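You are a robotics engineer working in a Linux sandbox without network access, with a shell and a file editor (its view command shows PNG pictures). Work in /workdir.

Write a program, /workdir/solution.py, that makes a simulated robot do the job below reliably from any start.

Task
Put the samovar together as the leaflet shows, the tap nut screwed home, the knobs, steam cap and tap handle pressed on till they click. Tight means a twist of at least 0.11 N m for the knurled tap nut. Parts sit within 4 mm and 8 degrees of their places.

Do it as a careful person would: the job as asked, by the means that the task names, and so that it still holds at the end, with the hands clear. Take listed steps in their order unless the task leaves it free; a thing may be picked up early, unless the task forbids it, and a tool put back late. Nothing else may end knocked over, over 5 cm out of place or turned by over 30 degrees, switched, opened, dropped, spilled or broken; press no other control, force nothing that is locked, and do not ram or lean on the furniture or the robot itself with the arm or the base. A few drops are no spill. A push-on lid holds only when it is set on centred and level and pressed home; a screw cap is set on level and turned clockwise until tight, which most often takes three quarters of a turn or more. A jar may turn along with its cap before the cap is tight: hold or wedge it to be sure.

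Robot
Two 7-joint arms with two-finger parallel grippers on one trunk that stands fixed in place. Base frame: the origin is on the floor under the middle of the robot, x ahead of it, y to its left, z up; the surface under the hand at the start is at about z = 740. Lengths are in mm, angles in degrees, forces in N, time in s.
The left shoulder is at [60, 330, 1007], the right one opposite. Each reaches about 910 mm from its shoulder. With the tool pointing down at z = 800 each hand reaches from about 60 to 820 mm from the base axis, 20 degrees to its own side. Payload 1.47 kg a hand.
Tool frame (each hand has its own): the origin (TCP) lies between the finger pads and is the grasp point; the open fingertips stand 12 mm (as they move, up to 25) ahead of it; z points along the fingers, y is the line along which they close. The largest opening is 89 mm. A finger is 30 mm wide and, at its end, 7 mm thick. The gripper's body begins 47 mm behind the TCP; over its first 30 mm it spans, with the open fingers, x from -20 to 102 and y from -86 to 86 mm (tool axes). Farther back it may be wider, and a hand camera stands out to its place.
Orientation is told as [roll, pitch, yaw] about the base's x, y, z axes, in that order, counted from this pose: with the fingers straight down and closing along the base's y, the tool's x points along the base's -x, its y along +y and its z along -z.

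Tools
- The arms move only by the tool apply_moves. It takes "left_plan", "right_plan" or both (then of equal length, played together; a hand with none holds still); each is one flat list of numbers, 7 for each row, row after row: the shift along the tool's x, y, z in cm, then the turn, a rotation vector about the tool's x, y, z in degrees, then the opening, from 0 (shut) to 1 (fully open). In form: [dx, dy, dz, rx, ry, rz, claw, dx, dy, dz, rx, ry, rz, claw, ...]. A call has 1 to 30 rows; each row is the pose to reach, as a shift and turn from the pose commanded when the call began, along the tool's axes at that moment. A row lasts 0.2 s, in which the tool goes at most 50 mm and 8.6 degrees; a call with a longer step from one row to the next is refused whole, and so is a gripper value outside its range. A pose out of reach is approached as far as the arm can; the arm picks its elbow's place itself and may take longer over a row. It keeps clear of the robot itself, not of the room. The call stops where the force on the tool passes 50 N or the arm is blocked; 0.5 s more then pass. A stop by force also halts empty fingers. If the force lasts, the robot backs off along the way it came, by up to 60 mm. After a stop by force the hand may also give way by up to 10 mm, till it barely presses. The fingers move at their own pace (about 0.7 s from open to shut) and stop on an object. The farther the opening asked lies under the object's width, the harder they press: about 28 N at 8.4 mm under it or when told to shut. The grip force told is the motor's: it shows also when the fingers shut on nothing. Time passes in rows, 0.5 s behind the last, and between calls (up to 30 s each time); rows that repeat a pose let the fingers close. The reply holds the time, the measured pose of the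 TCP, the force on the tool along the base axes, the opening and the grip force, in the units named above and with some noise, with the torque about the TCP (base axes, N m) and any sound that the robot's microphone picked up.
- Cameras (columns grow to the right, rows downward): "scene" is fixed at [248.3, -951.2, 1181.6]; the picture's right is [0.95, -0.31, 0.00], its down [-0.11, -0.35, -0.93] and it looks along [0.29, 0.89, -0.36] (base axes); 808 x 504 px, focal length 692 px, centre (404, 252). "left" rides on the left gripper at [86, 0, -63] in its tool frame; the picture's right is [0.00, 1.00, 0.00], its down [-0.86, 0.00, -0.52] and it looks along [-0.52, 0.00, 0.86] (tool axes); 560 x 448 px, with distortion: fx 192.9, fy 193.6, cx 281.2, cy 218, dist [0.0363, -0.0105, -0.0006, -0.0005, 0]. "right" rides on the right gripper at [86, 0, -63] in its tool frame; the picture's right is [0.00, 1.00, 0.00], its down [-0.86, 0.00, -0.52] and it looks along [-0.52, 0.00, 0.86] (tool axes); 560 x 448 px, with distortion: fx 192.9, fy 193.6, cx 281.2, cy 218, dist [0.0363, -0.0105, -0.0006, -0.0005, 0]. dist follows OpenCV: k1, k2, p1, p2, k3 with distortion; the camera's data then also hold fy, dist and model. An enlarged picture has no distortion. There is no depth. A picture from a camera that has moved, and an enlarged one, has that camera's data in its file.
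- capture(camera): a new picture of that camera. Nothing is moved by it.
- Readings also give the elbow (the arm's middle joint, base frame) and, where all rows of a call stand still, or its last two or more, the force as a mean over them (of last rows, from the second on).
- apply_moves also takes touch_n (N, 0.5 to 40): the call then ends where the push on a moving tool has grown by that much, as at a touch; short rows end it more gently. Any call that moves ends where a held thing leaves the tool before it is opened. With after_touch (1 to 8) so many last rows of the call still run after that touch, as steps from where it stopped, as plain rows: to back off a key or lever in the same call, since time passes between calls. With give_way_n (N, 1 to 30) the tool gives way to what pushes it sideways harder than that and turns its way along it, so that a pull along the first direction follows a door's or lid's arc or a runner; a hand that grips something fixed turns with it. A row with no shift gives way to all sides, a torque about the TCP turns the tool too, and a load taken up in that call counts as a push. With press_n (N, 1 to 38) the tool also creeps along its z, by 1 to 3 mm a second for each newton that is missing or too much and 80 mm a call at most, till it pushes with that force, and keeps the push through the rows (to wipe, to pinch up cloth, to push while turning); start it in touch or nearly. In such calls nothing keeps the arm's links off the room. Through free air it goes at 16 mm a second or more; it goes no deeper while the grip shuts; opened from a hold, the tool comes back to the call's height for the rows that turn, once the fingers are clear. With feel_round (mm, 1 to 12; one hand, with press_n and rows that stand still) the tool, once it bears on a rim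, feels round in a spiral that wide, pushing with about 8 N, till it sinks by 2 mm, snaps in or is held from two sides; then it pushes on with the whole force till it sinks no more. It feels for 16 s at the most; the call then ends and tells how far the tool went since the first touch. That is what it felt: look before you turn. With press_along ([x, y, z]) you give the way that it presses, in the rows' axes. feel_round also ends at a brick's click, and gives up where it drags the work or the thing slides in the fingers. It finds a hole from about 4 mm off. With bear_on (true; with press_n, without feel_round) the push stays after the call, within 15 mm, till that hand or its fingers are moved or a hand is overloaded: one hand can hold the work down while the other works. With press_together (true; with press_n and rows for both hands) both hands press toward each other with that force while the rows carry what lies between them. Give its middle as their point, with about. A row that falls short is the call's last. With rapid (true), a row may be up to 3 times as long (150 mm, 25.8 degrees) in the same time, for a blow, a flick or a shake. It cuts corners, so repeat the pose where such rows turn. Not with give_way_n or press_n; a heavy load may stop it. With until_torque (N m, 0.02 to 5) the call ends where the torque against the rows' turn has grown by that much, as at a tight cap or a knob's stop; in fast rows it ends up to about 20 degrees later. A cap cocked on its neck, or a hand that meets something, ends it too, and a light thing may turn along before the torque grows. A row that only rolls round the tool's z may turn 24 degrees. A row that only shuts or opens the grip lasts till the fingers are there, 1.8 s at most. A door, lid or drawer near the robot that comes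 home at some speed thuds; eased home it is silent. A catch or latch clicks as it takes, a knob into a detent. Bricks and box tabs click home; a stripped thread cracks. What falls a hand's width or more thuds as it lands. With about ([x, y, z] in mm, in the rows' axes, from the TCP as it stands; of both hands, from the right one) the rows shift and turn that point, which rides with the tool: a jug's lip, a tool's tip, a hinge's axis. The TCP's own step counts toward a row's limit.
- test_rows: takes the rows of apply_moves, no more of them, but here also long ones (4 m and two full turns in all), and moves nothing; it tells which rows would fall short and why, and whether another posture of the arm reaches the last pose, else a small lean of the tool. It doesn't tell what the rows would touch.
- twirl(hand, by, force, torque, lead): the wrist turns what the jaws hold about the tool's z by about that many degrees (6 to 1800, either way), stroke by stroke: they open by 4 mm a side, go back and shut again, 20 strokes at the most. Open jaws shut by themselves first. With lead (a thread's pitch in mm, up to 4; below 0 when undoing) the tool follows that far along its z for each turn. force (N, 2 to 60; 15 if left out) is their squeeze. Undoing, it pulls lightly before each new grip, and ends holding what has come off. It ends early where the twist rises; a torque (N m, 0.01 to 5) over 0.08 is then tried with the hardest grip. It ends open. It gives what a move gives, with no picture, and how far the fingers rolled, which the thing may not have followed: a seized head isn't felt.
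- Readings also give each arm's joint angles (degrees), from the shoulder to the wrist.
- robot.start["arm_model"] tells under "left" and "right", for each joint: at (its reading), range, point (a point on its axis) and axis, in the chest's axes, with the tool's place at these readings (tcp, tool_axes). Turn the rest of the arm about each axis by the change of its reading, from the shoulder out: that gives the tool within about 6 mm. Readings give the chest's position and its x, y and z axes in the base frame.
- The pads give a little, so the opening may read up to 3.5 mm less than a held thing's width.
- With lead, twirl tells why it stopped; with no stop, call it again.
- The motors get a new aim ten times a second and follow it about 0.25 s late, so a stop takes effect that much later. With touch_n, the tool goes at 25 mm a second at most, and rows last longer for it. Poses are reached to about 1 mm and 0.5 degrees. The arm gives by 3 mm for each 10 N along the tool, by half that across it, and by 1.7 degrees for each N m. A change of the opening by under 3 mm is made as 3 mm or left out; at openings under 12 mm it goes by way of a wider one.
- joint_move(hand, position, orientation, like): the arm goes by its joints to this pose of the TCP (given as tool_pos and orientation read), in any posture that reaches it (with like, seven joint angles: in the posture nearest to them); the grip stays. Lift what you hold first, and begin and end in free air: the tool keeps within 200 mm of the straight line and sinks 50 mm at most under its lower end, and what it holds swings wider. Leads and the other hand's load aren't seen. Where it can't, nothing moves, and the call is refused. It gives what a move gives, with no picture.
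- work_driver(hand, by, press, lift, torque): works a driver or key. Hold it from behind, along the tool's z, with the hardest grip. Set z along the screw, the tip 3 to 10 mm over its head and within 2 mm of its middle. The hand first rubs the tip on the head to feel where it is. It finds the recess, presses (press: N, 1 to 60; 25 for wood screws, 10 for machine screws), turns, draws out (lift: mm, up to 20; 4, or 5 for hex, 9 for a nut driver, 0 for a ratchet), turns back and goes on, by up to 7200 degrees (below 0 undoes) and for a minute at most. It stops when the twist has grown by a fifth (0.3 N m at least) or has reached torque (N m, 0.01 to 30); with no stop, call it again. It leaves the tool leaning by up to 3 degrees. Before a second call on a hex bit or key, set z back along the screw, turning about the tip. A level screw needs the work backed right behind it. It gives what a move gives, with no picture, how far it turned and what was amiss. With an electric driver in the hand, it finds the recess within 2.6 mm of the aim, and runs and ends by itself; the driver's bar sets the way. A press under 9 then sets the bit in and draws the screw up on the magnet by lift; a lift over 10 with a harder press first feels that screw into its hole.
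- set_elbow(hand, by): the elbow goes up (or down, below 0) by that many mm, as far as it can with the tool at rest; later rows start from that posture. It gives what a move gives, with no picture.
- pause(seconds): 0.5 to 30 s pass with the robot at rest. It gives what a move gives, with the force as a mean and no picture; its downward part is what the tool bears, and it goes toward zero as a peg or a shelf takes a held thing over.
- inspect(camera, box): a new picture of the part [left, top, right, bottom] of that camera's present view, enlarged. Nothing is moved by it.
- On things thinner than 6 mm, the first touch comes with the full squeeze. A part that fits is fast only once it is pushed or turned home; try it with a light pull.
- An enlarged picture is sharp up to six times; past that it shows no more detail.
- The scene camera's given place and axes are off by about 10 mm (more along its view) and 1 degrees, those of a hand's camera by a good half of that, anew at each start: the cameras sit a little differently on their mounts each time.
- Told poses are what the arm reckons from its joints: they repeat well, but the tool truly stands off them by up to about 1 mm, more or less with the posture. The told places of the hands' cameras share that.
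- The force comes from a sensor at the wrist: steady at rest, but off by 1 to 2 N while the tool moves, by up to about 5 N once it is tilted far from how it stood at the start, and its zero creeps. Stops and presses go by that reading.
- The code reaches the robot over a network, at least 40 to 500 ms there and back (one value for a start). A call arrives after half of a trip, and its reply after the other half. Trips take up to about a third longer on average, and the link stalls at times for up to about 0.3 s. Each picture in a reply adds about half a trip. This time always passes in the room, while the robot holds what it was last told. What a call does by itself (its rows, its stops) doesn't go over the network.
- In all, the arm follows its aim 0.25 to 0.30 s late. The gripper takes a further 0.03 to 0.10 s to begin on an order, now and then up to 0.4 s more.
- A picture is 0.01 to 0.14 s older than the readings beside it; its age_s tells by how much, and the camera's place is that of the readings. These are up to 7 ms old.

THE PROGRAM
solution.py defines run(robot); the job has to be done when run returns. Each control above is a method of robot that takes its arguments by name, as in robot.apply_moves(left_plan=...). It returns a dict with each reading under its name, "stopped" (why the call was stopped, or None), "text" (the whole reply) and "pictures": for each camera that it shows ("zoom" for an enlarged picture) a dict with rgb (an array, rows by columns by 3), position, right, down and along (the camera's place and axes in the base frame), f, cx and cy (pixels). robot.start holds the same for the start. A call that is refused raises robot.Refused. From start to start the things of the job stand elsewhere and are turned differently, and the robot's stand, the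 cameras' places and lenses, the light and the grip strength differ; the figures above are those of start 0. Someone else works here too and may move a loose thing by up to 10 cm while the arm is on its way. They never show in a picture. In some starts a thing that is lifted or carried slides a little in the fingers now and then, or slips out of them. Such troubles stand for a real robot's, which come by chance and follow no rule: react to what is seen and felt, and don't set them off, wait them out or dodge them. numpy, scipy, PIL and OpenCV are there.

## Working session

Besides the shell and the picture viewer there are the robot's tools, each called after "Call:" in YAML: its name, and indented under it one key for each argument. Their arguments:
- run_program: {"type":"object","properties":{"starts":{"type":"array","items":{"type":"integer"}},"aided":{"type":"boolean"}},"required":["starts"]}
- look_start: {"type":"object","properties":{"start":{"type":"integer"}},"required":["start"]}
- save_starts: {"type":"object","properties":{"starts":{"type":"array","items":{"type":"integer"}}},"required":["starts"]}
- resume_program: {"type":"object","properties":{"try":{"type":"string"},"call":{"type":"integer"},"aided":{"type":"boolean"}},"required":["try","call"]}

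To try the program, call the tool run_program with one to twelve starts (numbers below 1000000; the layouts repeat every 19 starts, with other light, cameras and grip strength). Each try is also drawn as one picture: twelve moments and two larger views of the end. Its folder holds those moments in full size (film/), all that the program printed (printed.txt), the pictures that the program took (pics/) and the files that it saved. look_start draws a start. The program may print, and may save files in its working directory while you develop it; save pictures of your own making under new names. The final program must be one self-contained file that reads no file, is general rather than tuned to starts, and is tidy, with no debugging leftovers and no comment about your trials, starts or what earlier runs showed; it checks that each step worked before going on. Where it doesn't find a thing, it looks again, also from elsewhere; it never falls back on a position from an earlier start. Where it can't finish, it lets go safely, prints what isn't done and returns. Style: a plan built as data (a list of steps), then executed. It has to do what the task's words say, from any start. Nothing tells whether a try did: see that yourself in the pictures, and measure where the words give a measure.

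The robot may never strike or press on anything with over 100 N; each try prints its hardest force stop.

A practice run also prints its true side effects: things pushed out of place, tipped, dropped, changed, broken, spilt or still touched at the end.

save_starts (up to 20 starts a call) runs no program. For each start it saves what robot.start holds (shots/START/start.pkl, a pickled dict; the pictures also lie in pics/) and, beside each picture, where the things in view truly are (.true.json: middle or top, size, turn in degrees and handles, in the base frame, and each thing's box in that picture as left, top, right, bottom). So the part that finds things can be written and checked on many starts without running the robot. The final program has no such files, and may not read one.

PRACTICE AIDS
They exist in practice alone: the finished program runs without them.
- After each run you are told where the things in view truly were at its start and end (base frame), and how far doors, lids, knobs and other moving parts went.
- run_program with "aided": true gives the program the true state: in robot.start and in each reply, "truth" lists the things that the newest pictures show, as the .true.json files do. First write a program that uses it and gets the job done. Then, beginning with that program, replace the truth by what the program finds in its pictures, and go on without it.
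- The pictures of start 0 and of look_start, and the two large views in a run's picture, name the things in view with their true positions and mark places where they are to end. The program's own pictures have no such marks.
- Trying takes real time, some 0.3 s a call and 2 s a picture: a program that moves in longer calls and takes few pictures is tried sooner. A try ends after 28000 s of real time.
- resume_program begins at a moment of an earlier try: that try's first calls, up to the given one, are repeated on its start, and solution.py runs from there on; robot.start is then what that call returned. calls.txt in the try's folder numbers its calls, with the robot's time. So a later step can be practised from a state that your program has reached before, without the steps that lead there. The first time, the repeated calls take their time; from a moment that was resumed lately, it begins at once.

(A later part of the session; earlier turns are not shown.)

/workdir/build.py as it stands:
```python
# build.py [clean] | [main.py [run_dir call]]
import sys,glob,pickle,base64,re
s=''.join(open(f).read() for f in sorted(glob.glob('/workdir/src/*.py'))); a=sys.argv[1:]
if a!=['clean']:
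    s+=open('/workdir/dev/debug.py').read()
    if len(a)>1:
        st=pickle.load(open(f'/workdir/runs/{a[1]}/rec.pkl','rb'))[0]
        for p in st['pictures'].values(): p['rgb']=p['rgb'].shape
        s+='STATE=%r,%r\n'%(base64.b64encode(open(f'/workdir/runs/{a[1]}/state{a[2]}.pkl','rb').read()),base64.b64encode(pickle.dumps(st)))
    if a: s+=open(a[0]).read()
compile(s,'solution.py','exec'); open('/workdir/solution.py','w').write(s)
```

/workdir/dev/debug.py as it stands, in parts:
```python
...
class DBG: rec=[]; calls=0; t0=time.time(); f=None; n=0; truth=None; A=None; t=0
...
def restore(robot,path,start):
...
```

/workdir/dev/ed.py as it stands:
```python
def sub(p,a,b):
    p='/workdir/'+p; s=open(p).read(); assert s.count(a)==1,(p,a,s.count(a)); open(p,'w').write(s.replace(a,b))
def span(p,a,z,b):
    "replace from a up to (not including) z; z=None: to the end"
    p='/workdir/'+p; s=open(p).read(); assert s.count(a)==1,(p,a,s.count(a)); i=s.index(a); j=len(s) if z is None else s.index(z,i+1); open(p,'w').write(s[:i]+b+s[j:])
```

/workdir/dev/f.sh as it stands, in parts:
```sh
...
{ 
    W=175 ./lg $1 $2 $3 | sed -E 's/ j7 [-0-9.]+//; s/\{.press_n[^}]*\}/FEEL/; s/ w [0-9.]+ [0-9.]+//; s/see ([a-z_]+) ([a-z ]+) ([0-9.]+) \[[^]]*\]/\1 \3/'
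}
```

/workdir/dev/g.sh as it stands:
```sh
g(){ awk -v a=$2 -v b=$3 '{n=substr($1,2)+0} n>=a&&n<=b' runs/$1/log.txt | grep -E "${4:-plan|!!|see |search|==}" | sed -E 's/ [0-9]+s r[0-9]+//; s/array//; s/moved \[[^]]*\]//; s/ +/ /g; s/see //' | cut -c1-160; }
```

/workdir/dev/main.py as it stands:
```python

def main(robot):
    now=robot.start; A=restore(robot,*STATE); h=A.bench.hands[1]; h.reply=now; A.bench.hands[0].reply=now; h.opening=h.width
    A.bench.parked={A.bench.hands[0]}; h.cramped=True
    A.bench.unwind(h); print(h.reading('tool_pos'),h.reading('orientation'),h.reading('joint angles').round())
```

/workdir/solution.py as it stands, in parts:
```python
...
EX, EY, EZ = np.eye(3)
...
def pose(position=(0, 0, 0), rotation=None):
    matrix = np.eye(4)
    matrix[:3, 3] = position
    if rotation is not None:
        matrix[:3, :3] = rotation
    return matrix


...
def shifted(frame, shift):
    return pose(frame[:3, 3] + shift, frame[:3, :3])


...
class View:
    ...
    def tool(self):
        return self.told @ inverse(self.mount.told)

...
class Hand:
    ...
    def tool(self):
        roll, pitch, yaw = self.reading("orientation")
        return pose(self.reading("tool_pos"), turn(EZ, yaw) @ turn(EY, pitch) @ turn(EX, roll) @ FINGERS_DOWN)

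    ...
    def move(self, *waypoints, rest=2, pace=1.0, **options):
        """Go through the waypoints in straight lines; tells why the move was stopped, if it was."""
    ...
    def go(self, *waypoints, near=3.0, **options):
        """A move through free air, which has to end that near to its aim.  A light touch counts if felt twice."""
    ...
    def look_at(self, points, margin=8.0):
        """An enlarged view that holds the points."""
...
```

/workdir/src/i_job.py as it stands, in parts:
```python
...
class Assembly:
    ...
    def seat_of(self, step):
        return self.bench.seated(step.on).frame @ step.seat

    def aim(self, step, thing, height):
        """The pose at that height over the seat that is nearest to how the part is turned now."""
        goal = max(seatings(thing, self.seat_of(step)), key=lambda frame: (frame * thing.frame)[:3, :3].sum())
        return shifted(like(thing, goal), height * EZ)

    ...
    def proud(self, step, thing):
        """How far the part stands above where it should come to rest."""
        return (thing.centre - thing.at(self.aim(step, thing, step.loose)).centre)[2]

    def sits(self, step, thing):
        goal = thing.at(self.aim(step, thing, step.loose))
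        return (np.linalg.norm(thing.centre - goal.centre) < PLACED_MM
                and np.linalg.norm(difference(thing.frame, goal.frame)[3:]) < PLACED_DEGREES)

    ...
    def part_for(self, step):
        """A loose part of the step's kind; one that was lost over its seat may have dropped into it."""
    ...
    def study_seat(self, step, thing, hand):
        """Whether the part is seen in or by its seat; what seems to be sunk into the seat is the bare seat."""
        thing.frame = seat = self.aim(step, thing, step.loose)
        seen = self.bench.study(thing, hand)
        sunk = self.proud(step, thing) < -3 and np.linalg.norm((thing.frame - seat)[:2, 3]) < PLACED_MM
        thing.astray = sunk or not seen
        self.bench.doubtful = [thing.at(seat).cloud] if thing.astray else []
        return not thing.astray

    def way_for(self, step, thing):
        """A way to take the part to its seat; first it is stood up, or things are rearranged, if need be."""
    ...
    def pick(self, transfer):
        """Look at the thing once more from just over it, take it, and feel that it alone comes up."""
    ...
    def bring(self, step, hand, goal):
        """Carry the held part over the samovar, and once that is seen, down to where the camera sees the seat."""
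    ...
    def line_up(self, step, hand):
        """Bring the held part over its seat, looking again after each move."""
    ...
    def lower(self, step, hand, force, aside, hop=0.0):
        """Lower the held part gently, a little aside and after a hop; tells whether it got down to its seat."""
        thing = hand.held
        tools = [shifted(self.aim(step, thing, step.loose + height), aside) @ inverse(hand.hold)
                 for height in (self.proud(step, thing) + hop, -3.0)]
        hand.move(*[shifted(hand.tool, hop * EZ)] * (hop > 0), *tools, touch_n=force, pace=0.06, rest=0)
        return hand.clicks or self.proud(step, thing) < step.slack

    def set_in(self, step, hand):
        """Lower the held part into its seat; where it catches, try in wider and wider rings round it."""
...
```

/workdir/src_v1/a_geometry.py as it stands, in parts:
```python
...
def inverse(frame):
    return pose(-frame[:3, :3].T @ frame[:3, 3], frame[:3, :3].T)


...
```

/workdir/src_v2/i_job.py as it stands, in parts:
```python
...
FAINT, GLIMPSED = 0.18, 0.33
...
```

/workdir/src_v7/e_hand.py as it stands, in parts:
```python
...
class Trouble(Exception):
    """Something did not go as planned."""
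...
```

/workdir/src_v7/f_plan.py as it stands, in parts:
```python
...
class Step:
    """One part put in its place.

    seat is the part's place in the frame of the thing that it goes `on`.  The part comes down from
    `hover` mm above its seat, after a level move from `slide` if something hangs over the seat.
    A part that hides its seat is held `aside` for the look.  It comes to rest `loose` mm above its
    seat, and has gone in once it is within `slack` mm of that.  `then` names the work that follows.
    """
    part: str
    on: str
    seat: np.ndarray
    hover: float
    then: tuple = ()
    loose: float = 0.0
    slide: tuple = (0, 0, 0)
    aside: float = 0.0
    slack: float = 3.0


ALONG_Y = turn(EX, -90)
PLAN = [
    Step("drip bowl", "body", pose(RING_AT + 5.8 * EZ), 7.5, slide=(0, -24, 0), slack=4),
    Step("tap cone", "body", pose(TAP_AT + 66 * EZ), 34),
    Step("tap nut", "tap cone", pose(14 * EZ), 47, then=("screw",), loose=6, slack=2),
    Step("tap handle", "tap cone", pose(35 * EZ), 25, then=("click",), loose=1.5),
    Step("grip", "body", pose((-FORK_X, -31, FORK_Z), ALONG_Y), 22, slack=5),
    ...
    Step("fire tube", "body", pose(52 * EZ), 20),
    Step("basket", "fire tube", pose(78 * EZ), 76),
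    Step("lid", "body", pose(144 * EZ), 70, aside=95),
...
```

View /workdir/v/a.jpg

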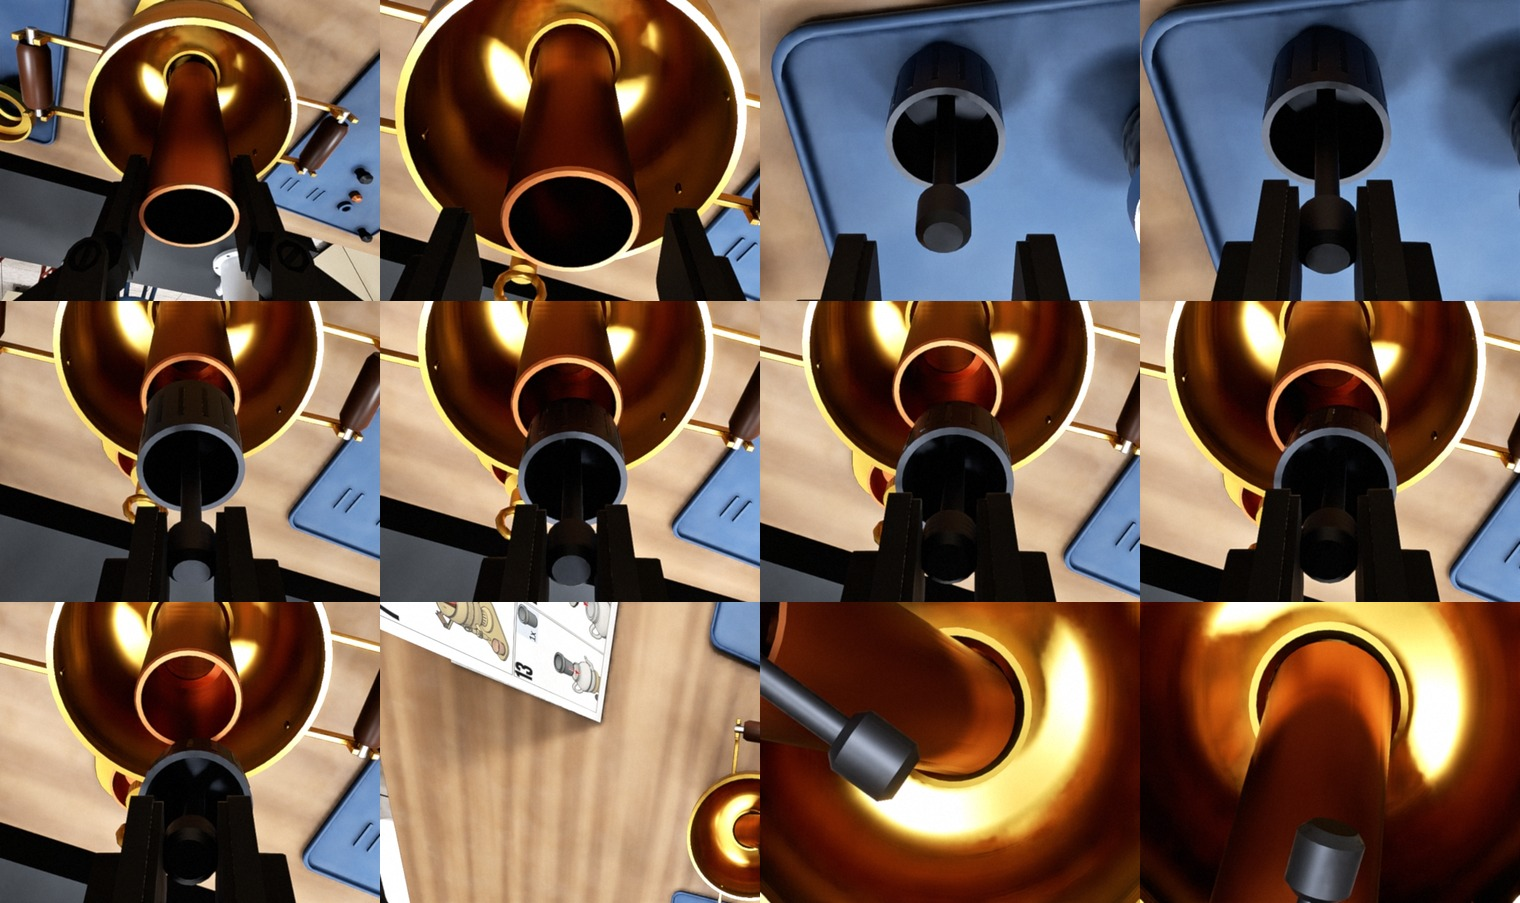

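```bash
cd /workdir; awk '/== state basket/{f=1} f{print; n++} n>62{exit}' runs/026_start158/log.txt | sed -E 's/ [0-9]+s r[0-9]+//; s/array//; s/ +/ /g; s/Tz.*w / w /; s/j7 [-0-9.]+//; s/\{.touch_n.: /t/; s/stopped in row/st/' | cut -c1-175
```

```text
[361] == state basket
[361] plan basket right cost 4.5 tilt -0>0 open 27 to [521.53 -15.37 870. ]
[362] r 1 [522.8, -15.4, 971.7] [0.5, 0.6, -156.7] F [-0.2, -0.2, -0.4]  w 52.8 0.1  
[363] r 14 [535.4, -300.1, 860.3] [0.1, -0.3, 172.5] F [-0.4, 0.1, -0.3]  w 26.9 0.1  
[364] r 3 t8.0} [535.2, -300.1, 859.3] [0.1, -0.2, 172.5] F [-0.5, 0.1, -0.2]  w 26.9 0.0  
[365] see pick basket 0.79 moved [-0.46 0.58 -0. -0.02 -0. 0. ] at [ 534.3 -299.58 744. ] lean 0.0 err (([ 0.3 , 0.43, -0. ]), 0, 51.0)
[366] r 3 t8.0} [533.9, -299.2, 835.0] [-0.1, 0.4, 172.0] F [-0.5, 0.1, -0.1]  w 26.9 0.1  
[367] r 1 [533.9, -299.3, 835.1] [-0.1, 0.4, 172.0] F [-0.5, -0.2, 0.1]  w 12.8 27.6  
[368] see pick basket 0.73 moved [-0.24 -0.3 -0. -0.01 0. -0. ] at [ 534.11 -299.58 744. ] lean 0.0 err (([ 0.11, 0.43, -0. ]), 0, 51.0)
[369] r 2 [534.1, -299.6, 849.6] [-0.1, 0.5, 172.0] F [-0.4, -0.6, -1.1]  w 12.8 28.0  
[370] r 1 [534.1, -300.6, 891.1] [-0.1, 0.5, 172.0] F [-0.4, -0.2, -1.0]  w 12.8 27.7  
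[371] r 15 [522.9, -14.2, 1035.6] [-0.2, 0.3, -156.8] F [-0.3, -0.1, -0.7]  w 12.8 27.6  
[372] see follow_slide basket 0.7 moved [ 0.83 0.36 0.31 0.37 -0.88 -0. ] at [523.67 -14.14 945.3 ] lean 0.8 err (([0.18, 0.58, 0.3 ]), 0, 82.0)
[372] see see_seated fire tube 0.71 moved [ 0.26 -0.63 0. -0. -0. -0. ] at [521.8 -16.01 792. ] lean 0.0 err (([-0.2 , -0.01, 0. ]), 0, -19.0)
[373] r 26 t3.0} [522.6, -16.9, 1020.1] [0.2, 0.6, -156.8] F [-0.4, 0.2, 0.1]  w lies on the row's line, as far along as the tool got
[374] r 26 t8.0} [522.9, -14.9, 1019.1] [0.2, 0.9, -156.7] F [-0.5, -0.1, -0.9]  w lies on the row's line, as far along as the tool got
[375] see follow_slide basket 0.33 moved [-4.08 -1.73 0.78 -1.32 3.07 -0.03] at [520.03 -17.25 928.71] lean 2.9 err (([-2.31, 0.73, 0.66]), 3, 82.0)
[376] r 26 t5.0} [523.6, -17.3, 1022.3] [-0.2, 0.2, -156.8] F [-0.5, 0.0, -0.7]  w lies on the row's line, as far along as the tool got
[377] r 26 t5.0} [521.7, -16.6, 1022.3] [-0.2, 0.2, -156.7] F [-0.2, 0.1, -0.2]  w lies on the row's line, as far along as the tool got
[378] r 26 t5.0} [523.4, -15.9, 1022.3] [0.2, 1.0, -156.8] F [-0.3, 0.3, -0.1]  w lies on the row's line, as far along as the tool got
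[379] r 26 t5.0} [522.2, -16.3, 1022.5] [0.0, 0.3, -156.8] F [-0.4, -0.1, -0.2]  w lies on the row's line, as far along as the tool got
[380] r 26 t5.0} [522.6, -16.2, 1022.5] [0.0, 0.3, -156.8] F [-0.3, 0.0, -0.3]  w lies on the row's line, as far along as the tool got
[381] r 26 t5.0} [523.7, -16.8, 1022.6] [-0.1, 0.9, -156.8] F [-0.6, 0.0, 0.2]  w lies on the row's line, as far along as the tool got
[382] r 3 [522.2, -16.6, 1036.7] [0.1, 0.5, -156.8] F [-0.3, -0.2, -1.0]  w 12.8 27.8  
[383] see follow_slide basket 0.41 moved [ 7.8 3.4 8.21 2.58 -5.98 0.04] at [530.59 -13.95 953.81] lean 6.5 err (([4.56, 3.49, 7.57]), 4, 82.0)
[383] ! slid basket [ 4.27 -0.01 -7.93 0.02 6.52 0. ]
[383] see see_seated fire tube 0.75 moved [ 0.29 -0.12 0. -0. -0. -0. ] at [522.09 -16.12 792. ] lean 0.0 err (([ 0.09, -0.12, 0. ]), 0, -19.0)
[384] r 4 [522.8, -16.1, 1029.4] [-0.2, -5.9, -156.9] F [-0.1, 0.1, -0.9]  w 12.8 28.0  
[385] see follow_slide basket 0.29 moved [ 8.28 3.55 -5.31 3.1 -7.23 0. ] at [530.87 -13.06 940.91] lean 8.1 err (([8.99, 4.79, 1.53]), 10, 82.0)
[385] see see_seated fire tube 0.71 moved [ 0.2 0.22 -0. -0. -0. -0. ] at [522.29 -15.91 792. ] lean 0.0 err (([0.29, 0.09, 0. ]), 0, -19.0)
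[386] r 26 t3.0} [525.0, -16.0, 1022.2] [0.0, -6.3, -156.9] F [-0.6, 0.4, 0.1]  w lies on the row's line, as far along as the tool got
[387] r 26 t8.0} [523.7, -15.8, 1022.0] [0.2, -5.5, -156.9] F [-0.2, 0.1, 0.1]  w lies on the row's line, as far along as the tool got
[388] see follow_slide basket 0.43 moved [ 2.86 1.44 2.24 1.22 -2.53 0.07] at [526.77 -14.75 940.95] lean 3.3 err (([7.7 , 4.52, 8.89]), 11, 82.0)
[388] ! slid basket [ 1.12 -0.1 -2.3 0.13 2.8 -0.01]
[389] r 26 t5.0} [527.1, -15.4, 1022.3] [0.0, -8.7, -156.9] F [-0.2, -0.1, 0.3]  w lies on the row's line, as far along as the tool got
[390] r 26 t5.0} [522.8, -15.4, 1022.3] [0.2, -9.1, -156.9] F [0.0, 0.2, 0.1]  w lies on the row's line, as far along as the tool got
[391] r 26 t5.0} [525.3, -13.7, 1021.7] [0.0, -8.6, -156.9] F [0.1, 0.3, -0.2]  w lies on the row's line, as far along as the tool got
[392] r 26 t5.0} [524.0, -17.9, 1022.8] [0.7, -8.9, -157.0] F [0.0, -0.1, -0.5]  w lies on the row's line, as far along as the tool got
[393] r 26 t5.0} [524.4, -13.6, 1021.7] [-0.1, -8.7, -156.8] F [0.2, -0.2, -0.4]  w lies on the row's line, as far along as the tool got
[394] r 26 t5.0} [525.5, -16.9, 1022.6] [-0.1, -8.7, -156.8] F [0.0, -0.2, -0.3]  w lies on the row's line, as far along as the tool got
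[395] r 3 [524.3, -16.2, 1026.2] [0.6, -8.9, -156.9] F [-0.5, -0.1, -1.0]  w 12.8 28.0  
[396] see follow_slide basket 0.32 moved [-12.77 -5.65 -4.4 -4.99 11.48 -0.09] at [510.63 -23.64 940.73] lean 12.6 err (([4.07, 3. , 2.81]), 17, 83.0)
[396] see see_seated fire tube 0.68 moved [ 0.24 -0.07 -0. -0. -0. -0. ] at [522.53 -15.98 792. ] lean 0.0 err (([0.53, 0.03, 0. ]), 0, -19.0)
[397] r 26 t3.0} [524.7, -15.2, 1022.0] [-0.1, -8.7, -156.8] F [-0.2, 0.1, 0.1]  w lies on the row's line, as far along as the tool got
[398] r 26 t8.0} [525.6, -15.5, 1021.5] [0.1, -8.6, -156.9] F [-0.3, 0.2, -0.8]  w lies on the row's line, as far along as the tool got
[399] see follow_slide basket 0.31 moved [ 8.34 3.61 5.99 3.19 -7.43 0.05] at [533.02 -12.58 946.77] lean 8.3 err (([13.94, 7.3 , 13.37]), 19, 83.0)
[400] r 26 t5.0} [527.5, -16.0, 1021.8] [0.3, -9.1, -157.0] F [-0.4, 0.4, 0.0]  w lies on the row's line, as far along as the tool got
[401] r 26 t5.0} [522.3, -15.7, 1021.9] [0.1, -8.5, -156.9] F [0.0, -0.1, -0.4]  w lies on the row's line, as far along as the tool got
[402] r 26 t5.0} [526.9, -13.4, 1020.9] [0.3, -8.9, -156.9] F [0.0, 0.1, -0.3]  w lies on the row's line, as far along as the tool got
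[403] r 26 t5.0} [523.6, -17.9, 1022.4] [0.3, -8.9, -156.9] F [-0.3, 0.1, -0.4]  w lies on the row's line, as far along as the tool got
[404] r 26 t5.0} [523.2, -13.0, 1021.6] [-0.3, -8.7, -156.8] F [-0.3, -0.3, -0.8]  w lies on the row's line, as far along as the tool got
[405] r 26 t5.0} [526.5, -18.5, 1013.3] [0.3, -8.8, -156.9] F [-0.3, 0.1, -0.9]  w lies on the row's line, as far along as the tool got
[406] r 5 [524.4, -15.7, 1027.2] [0.3, -8.9, -156.9] F [-0.3, 0.3, -0.9]  w 12.8 28.1  
[406] !! trouble in place the basket does not go into its place
[407] r 5 t6.0} [524.6, -15.8, 1047.9] [0.3, -8.8, -157.0] F [-0.4, 0.1, -0.5]  w 12.8 28.0  
[408] r 15 [537.3, -300.3, 883.5] [0.1, -8.8, 172.2] F [-0.2, -0.1, -0.9]  w 12.8 28.2  
[409] r 4 t8.0} [536.0, -300.2, 840.2] [0.1, -8.8, 172.2] F [-0.4, -0.1, -1.0]  w 12.8 27.8  
[410] see follow_slide basket 0.14 moved [-12.7 1.78 11.05 1.57 11.38 -0.04] at [ 522.11 -298.3 770.22] lean 11.4 err (([14.55, -1.31, 13.47]), 36, 55.0)
[411] r 5 t2.5} [536.8, -300.3, 829.0] [0.0, -8.8, 172.2] F [-0.6, 0.3, -1.0]  w lies on the row's line, as far along as the tool got
[412] r 1 [536.7, -300.4, 829.4] [0.0, -8.8, 172.2] F [-0.5, -0.4, -0.6]  w 24.0 0.0  
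[413] r 3 [536.6, -300.5, 859.8] [0.0, -8.8, 172.1] F [-0.4, 0.1, -0.3]  w 24.0 0.1  
[414] r 1 [536.2, -300.4, 873.1] [0.1, -8.7, 172.2] F [-0.8, 0.0, -0.6]  w 24.0 0.1  
[415] r 15 [547.1, -256.5, 883.3] [0.1, 9.8, 73.5] F [-0.4, 0.0, -0.2]  w 88.3 0.0  
```

```bash
cd /workdir; cat > dev/pecks.py <<'E'
import re,glob,sys,collections
S=collections.defaultdict(list)
for d in sorted(sum([glob.glob(f'/workdir/runs/{p}_*') for p in sys.argv[1:]],[])):
    try: t=open(d+'/log.txt').read()
    except Exception: continue
    for blk in t.split('== state ')[1:]:
        name=blk.split('\n')[0]
        n=len(re.findall(r"touch_n': 5.0",blk))
        S[name].append((n,d[-3:]))
for k,v in S.items(): print(k,len(v),'pecked',sum(n>0 for n,_ in v),' '.join(f'{d}:{n}' for n,d in v if n))
E
python3 dev/pecks.py 016 017 018 020 025 026; python3 - <<'E'
import glob,re
for f in sorted(glob.glob('/workdir/runs/02[056]*/log.txt')):
    print(f[14:26],' '.join(m[1][:9]+' '+m[2] for m in re.finditer(r'see check ([a-z ]+) ([0-9.]+) ',open(f).read()) if float(m[2])<0.5), '| basket',re.findall(r'see check basket ([0-9.]+)',open(f).read()))
E
```

```text
drip bowl 66 pecked 12 t43:1 t54:6 t56:12 t58:3 t59:13 t65:16 t66:36 t67:2 t71:1 t74:11 t75:18 t57:18
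tap cone 64 pecked 9 t39:4 t44:2 t53:2 t56:2 t67:6 t74:2 t75:2 206:2 153:2
tap nut 64 pecked 9 t42:2 t49:2 t53:3 t50:3 t67:1 201:1 209:6 147:1 153:4
tap handle 63 pecked 6 t66:1 t64:4 t67:1 206:22 210:18 163:1
grip 124 pecked 23 t39:30 t42:6 t45:2 t45:4 t54:6 t57:18 t58:10 t59:5 t60:4 t65:14 t65:6 t71:38 t57:2 t62:4 t63:8 t64:2 t68:2 t69:6 t72:6 t75:54 t95:8 150:1 158:14
end 66 pecked 0 
fire tube 60 pecked 0 
basket 60 pecked 8 t59:2 t71:1 t74:2 111:2 113:2 158:18 160:4 163:6
lid 59 pecked 0 
steam cap 59 pecked 28 t44:8 t45:2 t56:1 t50:1 t58:1 t59:1 t60:2 t62:1 t64:1 t66:1 t69:1 t71:23 t72:1 101:2 106:4 111:1 113:4 201:5 204:1 205:2 206:2 207:1 150:2 152:2 153:2 158:2 160:12 163:1
knob 117 pecked 53 t42:4 t43:2 t44:4 t44:10 t45:2 t45:1 t49:1 t49:2 t56:2 t50:2 t50:3 t57:6 t59:1 t60:3 t65:1 t65:3 t66:1 t67:1 t74:2 t57:2 t61:1 t61:1 t62:4 t62:1 t64:4 t64:2 t66:2 t69:2 t71:18 t71:4 t72:18 101:2 101:4 105:2 109:1 111:3 113:6 t96:3 201:5 201:1 202:1 202:2 203:2 203:2 205:4 206:1 206:2 146:1 146:1 158:1 158:4 163:1 163:2
crown 58 pecked 0 
teapot 58 pecked 0 
strainer 58 pecked 0 
teapot lid 58 pecked 0 
020_start101  | basket ['0.54']
020_start103 drip bowl 0.12 tap cone 0.09 tap nut 0.15 | basket []
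020_start105 basket 0.49 | basket ['0.49']
020_start106  | basket ['0.66']
020_start108  | basket ['0.67']
020_start109 basket 0.46 | basket ['0.46']
020_start111 basket 0.49 | basket ['0.49']
020_start113  | basket ['0.66']
020_start95/  | basket []
020_start96/  | basket ['0.58']
020_start97/  | basket []
020_start99/  | basket ['0.53']
025_start200  | basket ['0.61']
025_start201  | basket ['0.63']
025_start202 basket 0.45 | basket ['0.45']
025_start203  | basket ['0.64']
025_start204 basket 0.49 | basket ['0.49']
025_start205  | basket ['0.5']
025_start206 basket 0.45 crown 0.41 | basket ['0.45']
025_start207  | basket ['0.66']
025_start208  | basket ['0.65']
025_start209  | basket ['0.54']
025_start210  | basket ['0.68']
025_start211  | basket ['0.57']
026_start146  | basket ['0.6']
026_start147 basket 0.48 | basket ['0.48']
026_start150  | basket ['0.61']
026_start152  | basket ['0.78']
026_start153  | basket ['0.59']
026_start158 teapot 0.49 | basket ['0.61']
026_start160  | basket ['0.56']
026_start163  | basket ['0.79']
```

```bash
cd /workdir; python3 - <<'E'
import sys; sys.path.insert(0,'dev')
from ed import *
sub('src/f_plan.py','''seat, and has gone in once it is within `slack` mm of that.  `then` names the work that follows.
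''','''seat, and has gone in once it is within `slack` mm of that.  One that swings easily between the
    pads is lowered with only the share `touch` of the usual speed and force.  `then` names the
    work that follows.
''')
sub('src/f_plan.py','''    slack: float = 3.0
''','''    slack: float = 3.0
    touch: float = 1.0
''')
sub('src/f_plan.py','''pose(78 * EZ), 76),''','''pose(78 * EZ), 76, touch=0.3),''')
sub('src/i_job.py','''        hand.move(*[shifted(hand.tool, hop * EZ)] * (hop > 0), *tools, touch_n=force, pace=0.06, rest=0)
''','''        hand.move(*[shifted(hand.tool, hop * EZ)] * (hop > 0), *tools,
                  touch_n=max(2.0, step.touch * force), pace=0.06 * step.touch, rest=0)
''')
E
cat > dev/baskettest.py <<'E'

from dataclasses import replace
def tr(hand):
    hand.look_at(hand.held.cloud,40)
    return [(q['name'][:9],q['centre'],q['tilt']) for q in DBG.truth if 'basket' in q['name'] or 'tube' in q['name']]
def main(robot):
    A=restore(robot,*STATE); b=A.bench; step=PLAN[7]
    thing=A.part_for(step); t=A.way_for(step,thing); hand=t.hand
    A.pick(t); A.bring(step,hand,t.goal); A.line_up(step,hand)
    x,y=hand.tool[:3,0],hand.tool[:3,1]
    for touch,force in ((0.3,5),(0.3,8),(0.5,5),(1,3),(1,5)):
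        s=replace(step,touch=touch)
        for off in (3*x,3*x,3*x,3*y):
            hand.go(shifted(A.aim(step,thing,66),off)@inverse(hand.hold),pace=0.2)
            ok=A.lower(s,hand,force,off); p=A.proud(step,thing); T=tr(hand)
            print(touch,force,ok,'%.1f'%p,T[0][1:],T[1][1:])
            hand.move(shifted(hand.tool,(68-p)*EZ),pace=0.2)
E
ls runs/026_start158/state* | tr '\n' ' '; python3 build.py dev/baskettest.py 026_start158 361
```

```text
runs/026_start158/state119.pkl runs/026_start158/state136.pkl runs/026_start158/state211.pkl runs/026_start158/state270.pkl runs/026_start158/state325.pkl runs/026_start158/state344.pkl runs/026_start158/state361.pkl runs/026_start158/state494.pkl runs/026_start158/state520.pkl runs/026_start158/state547.pkl runs/026_start158/state57.pkl runs/026_start158/state577.pkl runs/026_start158/state608.pkl runs/026_start158/state622.pkl runs/026_start158/state640.pkl runs/026_start158/state691.pkl runs/026_start158/state738.pkl 
```

Call:
resume_program:
  try: "026_start158"
  call: 361
  aided: true

```text
start 158: the program ran to its end; ended at 1047 s after 91 calls; force stops 0; side effects: samovar basket is still touched; picture: runs/028_start158/film.png
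truly, at the start (base frame, mm): samovar body middle [398.0, -53.0, 815.0], turned -82.0 degrees; copper drip bowl middle [443.0, -334.0, 757.0], turned -93.0 degrees; tap cone middle [430.0, -496.0, 767.0], turned -161.0 degrees; wooden handle grip middle [319.0, -276.0, 754.0], turned -93.0 degrees; wooden handle grip middle [316.0, -350.0, 753.0], turned 76.0 degrees; copper fire tube middle [424.0, 160.0, 814.0], turned -1.0 degrees; charcoal basket middle [534.0, -300.0, 782.0], turned 51.0 degrees; samovar lid middle [334.0, 288.0, 759.0], turned -89.0 degrees; samovar crown middle [312.0, 142.0, 765.0], turned -156.0 degrees; china teapot middle [504.0, 241.0, 779.0], turned 0.0 degrees; tea strainer middle [503.0, -377.0, 766.0], turned -93.0 degrees; china teapot lid middle [517.0, -495.0, 759.0], turned -9.0 degrees; knurled tap nut middle [503.0, -436.0, 750.0], turned 178.0 degrees; tap handle middle [398.0, -448.0, 751.0], turned 20.0 degrees; black lid knob middle [267.0, -479.0, 755.0], turned 125.0 degrees; black lid knob middle [387.0, -359.0, 755.0], turned -174.0 degrees
truly, at the end (base frame, mm): samovar body middle [469.0, -23.0, 815.0], turned -81.0 degrees; copper drip bowl middle [380.0, -36.0, 760.0], turned 78.0 degrees; tap cone middle [405.0, -33.0, 829.0], turned -101.0 degrees; wooden handle grip middle [509.0, 89.0, 870.0], turned -81.0 degrees; wooden handle grip middle [540.0, -118.0, 870.0], turned 99.0 degrees; copper fire tube middle [522.0, -16.0, 862.0], turned -19.0 degrees; charcoal basket middle [526.0, -19.0, 976.0], turned 82.0 degrees; samovar lid middle [334.0, 288.0, 759.0], turned -89.0 degrees; samovar crown middle [312.0, 142.0, 765.0], turned -156.0 degrees; china teapot middle [504.0, 241.0, 779.0], turned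 0.0 degrees; tea strainer middle [503.0, -377.0, 766.0], turned -93.0 degrees; china teapot lid middle [517.0, -495.0, 759.0], turned -9.0 degrees; knurled tap nut middle [405.0, -33.0, 826.0], turned -115.0 degrees; tap handle middle [405.0, -33.0, 863.0], turned 96.0 degrees; black lid knob middle [267.0, -479.0, 755.0], turned 125.0 degrees; black lid knob middle [387.0, -359.0, 755.0], turned -174.0 degrees
0.3 5 False 62.3 ([522.0, -16.0, 862.0], 0) ([527.0, -15.0, 970.0], 0)
0.3 5 False 62.3 ([522.0, -16.0, 862.0], 0) ([527.0, -15.0, 970.0], 1)
0.3 5 False 62.4 ([522.0, -16.0, 862.0], 0) ([527.0, -15.0, 970.0], 0)
0.3 5 False 62.2 ([522.0, -16.0, 862.0], 0) ([526.0, -19.0, 970.0], 0)
0.3 8 False 62.2 ([522.0, -16.0, 862.0], 0) ([527.0, -16.0, 970.0], 0)
0.3 8 False 62.2 ([522.0, -16.0, 862.0], 0) ([527.0, -15.0, 970.0], 0)
0.3 8 False 62.3 ([522.0, -16.0, 862.0], 0) ([526.0, -14.0, 970.0], 0)
0.3 8 False 62.1 ([522.0, -16.0, 862.0], 0) ([526.0, -20.0, 970.0], 0)
0.5 5 False 62.2 ([522.0, -16.0, 862.0], 0) ([528.0, -15.0, 970.0], 0)
0.5 5 False 62.1 ([522.0, -16.0, 862.0], 0) ([527.0, -15.0, 970.0], 0)
0.5 5 False 62.0 ([522.0, -16.0, 862.0], 0) ([527.0, -15.0, 970.0], 0)
0.5 5 False 61.9 ([522.0, -16.0, 862.0], 0) ([525.0, -20.0, 970.0], 0)
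1 3 False 62.1 ([522.0, -16.0, 862.0], 0) ([527.0, -15.0, 970.0], 0)
1 3 False 62.3 ([523.0, -16.0, 862.0], 0) ([527.0, -15.0, 970.0], 0)
1 3 False 61.9 ([522.0, -16.0, 862.0], 0) ([527.0, -15.0, 970.0], 1)
1 3 False 62.0 ([522.0, -16.0, 862.0], 0) ([526.0, -19.0, 970.0], 0)
1 5 False 62.1 ([522.0, -16.0, 862.0], 0) ([527.0, -14.0, 970.0], 0)
1 5 False 62.2 ([523.0, -16.0, 862.0], 0) ([528.0, -15.0, 970.0], 1)
1 5 False 61.8 ([523.0, -15.0, 862.0], 0) ([527.0, -15.0, 970.0], 1)
1 5 False 61.9 ([523.0, -16.0, 862.0], 0) ([526.0, -19.0, 970.0], 1)
```

```bash
cd /workdir; cat > dev/baskettest.py <<'E'

def tr(hand):
    hand.look_at(hand.held.cloud,40)
    return [q['tilt'] for q in DBG.truth if 'basket' in q['name'] or 'tube' in q['name']]
def main(robot):
    A=restore(robot,*STATE); b=A.bench; step=PLAN[7]
    thing=A.part_for(step); t=A.way_for(step,thing); hand=t.hand
    A.pick(t); A.bring(step,hand,t.goal); A.line_up(step,hand)
    x,y=hand.tool[:3,0],hand.tool[:3,1]; axis=A.seat_of(step)[:3,3]
    for pace,forces in ((0.018,(2,2.4)),(0.06,(3,8))):
        for k in (-2.4,-2,-1.7,-1.4,-1.2,-1,-1.5,-1.8,-1.3,1,1.3,1.6,2):
            off=k*x; o=[]
            hand.go(shifted(A.aim(step,thing,67),off)@inverse(hand.hold),pace=0.2)
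            for force in forces:
                st=hand.move(*[shifted(A.aim(step,thing,h),off)@inverse(hand.hold) for h in (A.proud(step,thing),48)],touch_n=force,pace=pace,rest=0)
                p=A.proud(step,thing); o.append('x%.1f p%.1f %s'%((thing.frame[:3,3]-axis)@x,p,tr(hand)))
                if not st: break
            print(pace,k,*o)
            hand.move(shifted(hand.tool,(68-p)*EZ),pace=0.2)
            if max(tr(hand))>5: return
E
python3 build.py dev/baskettest.py 026_start158 361
```

```text
(no output)
```

Call:
resume_program:
  try: "026_start158"
  call: 361
  aided: true

```text
start 158: the program ran to its end; ended at 1105 s after 116 calls; force stops 0; side effects: samovar basket is still touched; picture: runs/029_start158/film.png
truly, at the start (base frame, mm): samovar body middle [398.0, -53.0, 815.0], turned -82.0 degrees; copper drip bowl middle [443.0, -334.0, 757.0], turned -93.0 degrees; tap cone middle [430.0, -496.0, 767.0], turned -161.0 degrees; wooden handle grip middle [319.0, -276.0, 754.0], turned -93.0 degrees; wooden handle grip middle [316.0, -350.0, 753.0], turned 76.0 degrees; copper fire tube middle [424.0, 160.0, 814.0], turned -1.0 degrees; charcoal basket middle [534.0, -300.0, 782.0], turned 51.0 degrees; samovar lid middle [334.0, 288.0, 759.0], turned -89.0 degrees; samovar crown middle [312.0, 142.0, 765.0], turned -156.0 degrees; china teapot middle [504.0, 241.0, 779.0], turned 0.0 degrees; tea strainer middle [503.0, -377.0, 766.0], turned -93.0 degrees; china teapot lid middle [517.0, -495.0, 759.0], turned -9.0 degrees; knurled tap nut middle [503.0, -436.0, 750.0], turned 178.0 degrees; tap handle middle [398.0, -448.0, 751.0], turned 20.0 degrees; black lid knob middle [267.0, -479.0, 755.0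], turned 125.0 degrees; black lid knob middle [387.0, -359.0, 755.0], turned -174.0 degrees
truly, at the end (base frame, mm): samovar body middle [469.0, -23.0, 815.0], turned -81.0 degrees; copper drip bowl middle [380.0, -36.0, 760.0], turned 78.0 degrees; tap cone middle [405.0, -33.0, 829.0], turned -101.0 degrees; wooden handle grip middle [509.0, 89.0, 870.0], turned -81.0 degrees; wooden handle grip middle [540.0, -118.0, 870.0], turned 99.0 degrees; copper fire tube middle [522.0, -16.0, 862.0], turned -19.0 degrees; charcoal basket middle [519.0, -21.0, 977.0], turned 82.0 degrees; samovar lid middle [334.0, 288.0, 759.0], turned -89.0 degrees; samovar crown middle [312.0, 142.0, 765.0], turned -156.0 degrees; china teapot middle [504.0, 241.0, 779.0], turned 0.0 degrees; tea strainer middle [503.0, -377.0, 766.0], turned -93.0 degrees; china teapot lid middle [517.0, -495.0, 759.0], turned -9.0 degrees; knurled tap nut middle [405.0, -33.0, 826.0], turned -115.0 degrees; tap handle middle [405.0, -33.0, 863.0], turned 96.0 degrees; black lid knob middle [267.0, -479.0, 755.0], turned 125.0 degrees; black lid knob middle [387.0, -359.0, 755.0], turned -174.0 degrees
0.018 -2.4 x-1.7 p59.1 [0, 1] x-2.3 p59.0 [1, 0]
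0.018 -2 x-0.8 p54.1 [0, 1] x-1.3 p54.1 [0, 0]
0.018 -1.7 x-1.4 p54.0 [0, 0] x-1.6 p53.9 [0, 0]
0.018 -1.4 x0.0 p54.1 [0, 0] x-0.6 p54.2 [0, 0]
0.018 -1.2 x-1.1 p58.8 [0, 0] x-1.1 p59.1 [0, 1]
0.018 -1 x-1.2 p59.0 [0, 0] x-0.9 p59.2 [0, 1]
0.018 -1.5 x-1.2 p59.2 [0, 0] x-0.9 p58.5 [0, 0]
0.018 -1.8 x-1.4 p59.2 [0, 0] x-1.5 p54.1 [0, 0]
0.018 -1.3 x-0.6 p59.0 [0, 1] x-0.7 p59.3 [0, 1]
0.018 1 x1.0 p54.0 [1, 0] x1.5 p53.7 [1, 1]
0.018 1.3 x1.9 p61.9 [0, 0] x1.5 p61.9 [0, 0]
0.018 1.6 x3.3 p62.0 [0, 0] x0.9 p61.8 [0, 0]
0.018 2 x0.9 p54.1 [0, 0] x2.6 p48.4 [1, 1]
0.06 -2.4 x-2.5 p58.6 [1, 1] x-1.7 p48.2 [2, 2]
0.06 -2 x-1.7 p61.7 [0, 2] x-1.1 p61.4 [0, 7]
```

```bash
cd /workdir; python3 - <<'E'
import sys; sys.path.insert(0,'dev')
from ed import *
sub('src/i_job.py','''            thing.frame = seat
        if not self.sits(step, thing):
''','''            thing.frame = seat
            if score < GLIMPSED:
                raise Trouble(f"the {thing.name} is not seen in its place")
        if not self.sits(step, thing):
''')
E
cat > dev/baskettest.py <<'E'

def tr(hand):
    hand.look_at(hand.held.cloud,40)
    return [(q['centre'][2],q['tilt']) for q in DBG.truth if 'basket' in q['name'] or 'tube' in q['name']]
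def main(robot):
    A=restore(robot,*STATE); b=A.bench; step=PLAN[7]
    thing=A.part_for(step); t=A.way_for(step,thing); hand=t.hand
    A.pick(t); A.bring(step,hand,t.goal); A.line_up(step,hand)
    x,y=hand.tool[:3,0],hand.tool[:3,1]; low=A.lower; n=[0]
    for kx,ky in ((0,0),(-1.3,0),(1.3,0),(0,1.3),(0,-1.3),(-1,1),(-2,0),(2,0),(-1,-1),(-1.6,0),(0,0)):
        def lower(step,hand,force,aside,hop=0.0):
            n[0]+=1; return low(step,hand,force,aside+kx*x+ky*y,hop)
        A.lower=lower; n[0]=0; h=hand.hold
        try: A.set_in(step,hand); r='in'
        except Trouble as e: r=e
        print(kx,ky,r,n[0],'p%.1f'%A.proud(step,thing),tr(hand),'slid' if h is not hand.hold else '')
        hand.move(shifted(hand.tool,(76-A.proud(step,thing))*EZ),pace=0.1)
        if max(q[1] for q in tr(hand))>5: print(tr(hand)); return
E
python3 build.py dev/baskettest.py 026_start158 361
```

```text
(no output)
```

Call:
resume_program:
  try: "026_start158"
  call: 361
  aided: true

```text
start 158: the program ran to its end; ended at 2040 s after 339 calls; force stops 0; side effects: samovar basket is still touched; picture: runs/030_start158/film.png
truly, at the start (base frame, mm): samovar body middle [398.0, -53.0, 815.0], turned -82.0 degrees; copper drip bowl middle [443.0, -334.0, 757.0], turned -93.0 degrees; tap cone middle [430.0, -496.0, 767.0], turned -161.0 degrees; wooden handle grip middle [319.0, -276.0, 754.0], turned -93.0 degrees; wooden handle grip middle [316.0, -350.0, 753.0], turned 76.0 degrees; copper fire tube middle [424.0, 160.0, 814.0], turned -1.0 degrees; charcoal basket middle [534.0, -300.0, 782.0], turned 51.0 degrees; samovar lid middle [334.0, 288.0, 759.0], turned -89.0 degrees; samovar crown middle [312.0, 142.0, 765.0], turned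 -156.0 degrees; china teapot middle [504.0, 241.0, 779.0], turned 0.0 degrees; tea strainer middle [503.0, -377.0, 766.0], turned -93.0 degrees; china teapot lid middle [517.0, -495.0, 759.0], turned -9.0 degrees; knurled tap nut middle [503.0, -436.0, 750.0], turned 178.0 degrees; tap handle middle [398.0, -448.0, 751.0], turned 20.0 degrees; black lid knob middle [267.0, -479.0, 755.0], turned 125.0 degrees; black lid knob middle [387.0, -359.0, 755.0], turned -174.0 degrees
truly, at the end (base frame, mm): samovar body middle [469.0, -23.0, 815.0], turned -81.0 degrees; copper drip bowl middle [381.0, -36.0, 760.0], turned 78.0 degrees; wooden handle grip middle [509.0, 89.0, 870.0], turned -81.0 degrees; wooden handle grip middle [540.0, -118.0, 870.0], turned 99.0 degrees; copper fire tube middle [523.0, -16.0, 862.0], turned -21.0 degrees; charcoal basket middle [523.0, -17.0, 985.0], turned 80.0 degrees; samovar lid middle [334.0, 288.0, 759.0], turned -89.0 degrees; samovar crown middle [312.0, 142.0, 765.0], turned -156.0 degrees; china teapot middle [504.0, 241.0, 779.0], turned 0.0 degrees; tea strainer middle [503.0, -377.0, 766.0], turned -93.0 degrees; china teapot lid middle [517.0, -495.0, 759.0], turned -9.0 degrees; knurled tap nut middle [405.0, -33.0, 826.0], turned -115.0 degrees; tap handle middle [405.0, -33.0, 863.0], turned 96.0 degrees; black lid knob middle [267.0, -479.0, 755.0], turned 125.0 degrees; black lid knob middle [387.0, -359.0, 755.0], turned -174.0 degrees; copper steam cap middle [342.0, -390.0, 751.0], turned -74.0 degrees
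0 0 the basket does not go into its place 24 p75.6 [(862.0, 0), (984.0, 0)] 
-1.3 0 in 23 p0.2 [(862.0, 0), (908.0, 0)] 
1.3 0 in 12 p0.2 [(862.0, 0), (908.0, 0)] 
0 1.3 in 23 p0.2 [(862.0, 0), (908.0, 0)] 
0 -1.3 in 1 p0.2 [(862.0, 0), (908.0, 0)] 
-1 1 in 19 p1.0 [(862.0, 2), (909.0, 0)] 
-2 0 in 22 p1.2 [(863.0, 2), (909.0, 0)] 
2 0 in 8 p0.6 [(862.0, 1), (909.0, 0)] 
-1 -1 in 9 p0.0 [(862.0, 0), (908.0, 0)] 
-1.6 0 the basket does not go into its place 24 p75.8 [(862.0, 0), (984.0, 0)] 
0 0 the basket does not go into its place 24 p75.3 [(862.0, 0), (984.0, 0)]
```

```bash
cd /workdir; grep -E "touch_n|see |slid" runs/030_start158/log.txt | sed -E 's/ [0-9]+s r[0-9]+//; s/array//; s/ +/ /g; s/Tz.*w / w /; s/j7 [-0-9.]+//; s/\{.touch_n.: /t/; s/stopped in row/st/; s/lies on the.*/STOP/' | sed -n '5,48p' | cut -c1-150
```

```text
[372] see follow_slide basket 0.68 moved [ 0.93 0.38 0.51 0.37 -0.87 0.01] at [523.59 -15.07 946.18] lean 1.4 err (([0.72, 0.55, 0.17]), 1, 82.0)
[372] see see_seated fire tube 0.74 moved [ 0.49 -0.8 0. -0. -0. -0. ] at [522.02 -16.17 792. ] lean 0.0 err (([ 0.02, -0.17, 0. ]), 0, -19.0)
[373] r 26 t2.0} [523.2, -16.2, 1021.8] [0.1, -0.2, -156.7] F [-0.5, 0.0, -0.9]  w 12.8 28.2  
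[374] r 26 t2.0} [523.6, -16.3, 1015.7] [0.1, -0.2, -156.7] F [-0.8, -0.1, -0.1]  w STOP
[375] r 26 t2.4} [523.3, -16.1, 1015.7] [0.1, -0.2, -156.7] F [-0.3, 0.2, 0.1]  w STOP
[376] see follow_slide basket 0.77 moved [ 0.86 0.4 0.48 0.39 -0.85 0.01] at [524.41 -16.22 924.77] lean 0.9 err (([0.81, 0.61, 0.76]), 0, 82.0)
[377] r 26 t2.0} [523.8, -16.5, 1015.7] [0.1, -0.2, -156.7] F [-0.8, 0.2, 0.2]  w STOP
[378] r 26 t2.0} [523.0, -16.7, 1015.7] [0.1, -0.2, -156.7] F [-0.2, 0.1, -0.2]  w STOP
[379] r 26 t2.0} [524.1, -16.1, 1015.9] [0.1, -0.2, -156.7] F [-0.8, -0.2, 0.3]  w STOP
[380] r 26 t2.0} [523.1, -16.3, 1015.8] [0.1, -0.2, -156.7] F [-0.4, -0.2, 0.0]  w STOP
[381] r 26 t2.0} [523.0, -15.9, 1015.6] [0.3, 0.5, -156.7] F [-0.6, 0.2, 0.5]  w STOP
[382] r 26 t2.0} [523.7, -16.9, 1015.7] [0.0, -0.2, -156.7] F [-0.5, 0.2, 0.4]  w STOP
[384] see follow_slide basket 0.69 moved [ 0.57 0.1 0.45 0.17 -0.61 0.01] at [524.25 -17.23 946.61] lean 0.7 err (([-0.2 , 0.72, 0.61]), 0, 82.0)
[384] see see_seated fire tube 0.72 moved [ 0.16 0.3 -0. -0. -0. -0. ] at [522.18 -15.88 792. ] lean 0.0 err (([-0.82, 0.13, 0. ]), 0, -19.0)
[385] r 26 t2.0} [523.6, -15.6, 1019.8] [0.0, -0.2, -156.7] F [-0.2, 0.1, -0.8]  w 12.8 27.8  
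[386] r 26 t2.0} [523.4, -16.0, 1015.7] [0.0, -0.2, -156.7] F [-0.4, 0.0, 0.2]  w STOP
[387] r 26 t2.4} [523.5, -15.9, 1015.7] [0.0, -0.2, -156.7] F [-0.7, 0.2, -0.1]  w STOP
[388] see follow_slide basket 0.77 moved [ 0.73 0.23 0.51 0.28 -0.76 0.01] at [524.41 -16.15 924.61] lean 0.8 err (([-0.12, -0.27, 0.6 ]), 0, 82.0)
[389] r 26 t2.0} [525.6, -15.5, 1015.8] [0.4, 0.0, -156.7] F [-0.6, 0.3, -0.1]  w STOP
[390] r 26 t2.0} [522.3, -16.3, 1015.7] [0.0, -0.2, -156.7] F [-0.1, 0.3, 0.3]  w STOP
[391] r 26 t2.0} [523.5, -15.6, 1015.7] [0.0, -0.2, -156.7] F [-0.4, 0.0, 0.2]  w STOP
[392] r 26 t2.0} [523.1, -17.4, 1015.7] [0.0, -0.2, -156.7] F [-0.4, 0.3, 0.4]  w STOP
[393] r 26 t2.0} [523.2, -14.4, 1015.7] [0.4, 0.0, -156.7] F [-0.4, 0.1, 0.1]  w STOP
[394] r 26 t2.0} [524.2, -17.2, 1015.7] [-0.1, -0.2, -156.7] F [-0.7, 0.3, -0.4]  w STOP
[396] see follow_slide basket 0.68 moved [ 0.56 0.03 0.48 0.13 -0.61 0.01] at [524.07 -16.7 946.14] lean 0.6 err (([0.66, 0.17, 0.14]), 0, 82.0)
[396] see see_seated fire tube 0.72 moved [ 0.15 0.01 -0. -0. -0. -0. ] at [522.33 -15.86 792. ] lean 0.0 err (([-0.67, 0.14, 0. ]), 0, -19.0)
[397] r 26 t2.0} [523.7, -15.6, 1019.7] [0.3, 0.0, -156.7] F [-0.3, -0.2, -0.7]  w 12.8 27.6  
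[398] r 26 t2.0} [524.1, -16.1, 1015.7] [0.3, 0.0, -156.7] F [-0.6, 0.3, 0.1]  w STOP
[399] r 26 t2.4} [524.0, -16.4, 1015.9] [-0.4, 0.2, -156.7] F [-0.5, 0.0, -0.1]  w STOP
[400] see follow_slide basket 0.77 moved [ 0.62 0.09 0.56 0.17 -0.65 0. ] at [524.81 -15.7 924.8 ] lean 1.1 err (([0.24, 0.9 , 0.79]), 0, 82.0)
[401] r 26 t2.0} [526.1, -16.2, 1015.9] [-0.2, -0.2, -156.7] F [-0.6, 0.2, 0.2]  w STOP
[402] r 26 t2.0} [521.0, -15.5, 1015.7] [0.2, -0.1, -156.7] F [-0.2, 0.4, -0.1]  w STOP
[403] r 26 t2.0} [525.3, -13.7, 1015.8] [0.2, -0.1, -156.7] F [-0.9, 0.0, 0.1]  w STOP
[404] r 26 t2.0} [522.2, -18.6, 1015.8] [0.2, -0.1, -156.7] F [-0.2, 0.3, 0.2]  w STOP
[405] r 26 t2.0} [521.9, -14.0, 1015.9] [0.2, -0.1, -156.7] F [-0.2, 0.0, 0.1]  w STOP
[406] r 26 t2.0} [525.1, -18.3, 1015.8] [-0.2, -0.3, -156.7] F [-0.3, 0.0, 0.2]  w STOP
[411] r 26 t2.0} [522.6, -16.0, 1020.0] [0.2, -0.2, -156.7] F [-0.4, 0.1, -0.8]  w 12.8 28.3  
[412] r 26 t2.0} [522.5, -16.7, 1015.6] [0.2, -0.2, -156.7] F [-0.4, 0.6, 0.4]  w STOP
[413] r 26 t2.4} [522.2, -16.3, 1015.9] [0.0, 0.3, -156.7] F [-0.3, 0.4, -0.1]  w STOP
[414] see follow_slide basket 0.76 moved [ 0.34 0.1 0.54 0.17 -0.45 0.01] at [523.29 -16.16 924.65] lean 1.0 err (([-0.33, 0.62, 0.65]), 0, 82.0)
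[415] r 26 t2.0} [523.5, -16.3, 1015.9] [-0.3, -0.4, -156.7] F [-0.6, 0.2, -0.2]  w STOP
[416] r 26 t2.0} [522.3, -17.4, 1015.6] [0.1, -0.1, -156.7] F [0.1, 0.5, 0.4]  w STOP
[417] r 26 t2.0} [522.3, -15.5, 1015.7] [0.1, -0.1, -156.7] F [-0.3, 0.5, 0.2]  w STOP
[418] r 26 t2.0} [522.6, -17.3, 1015.7] [0.1, -0.1, -156.7] F [-0.2, 0.6, 0.2]  w STOP
```

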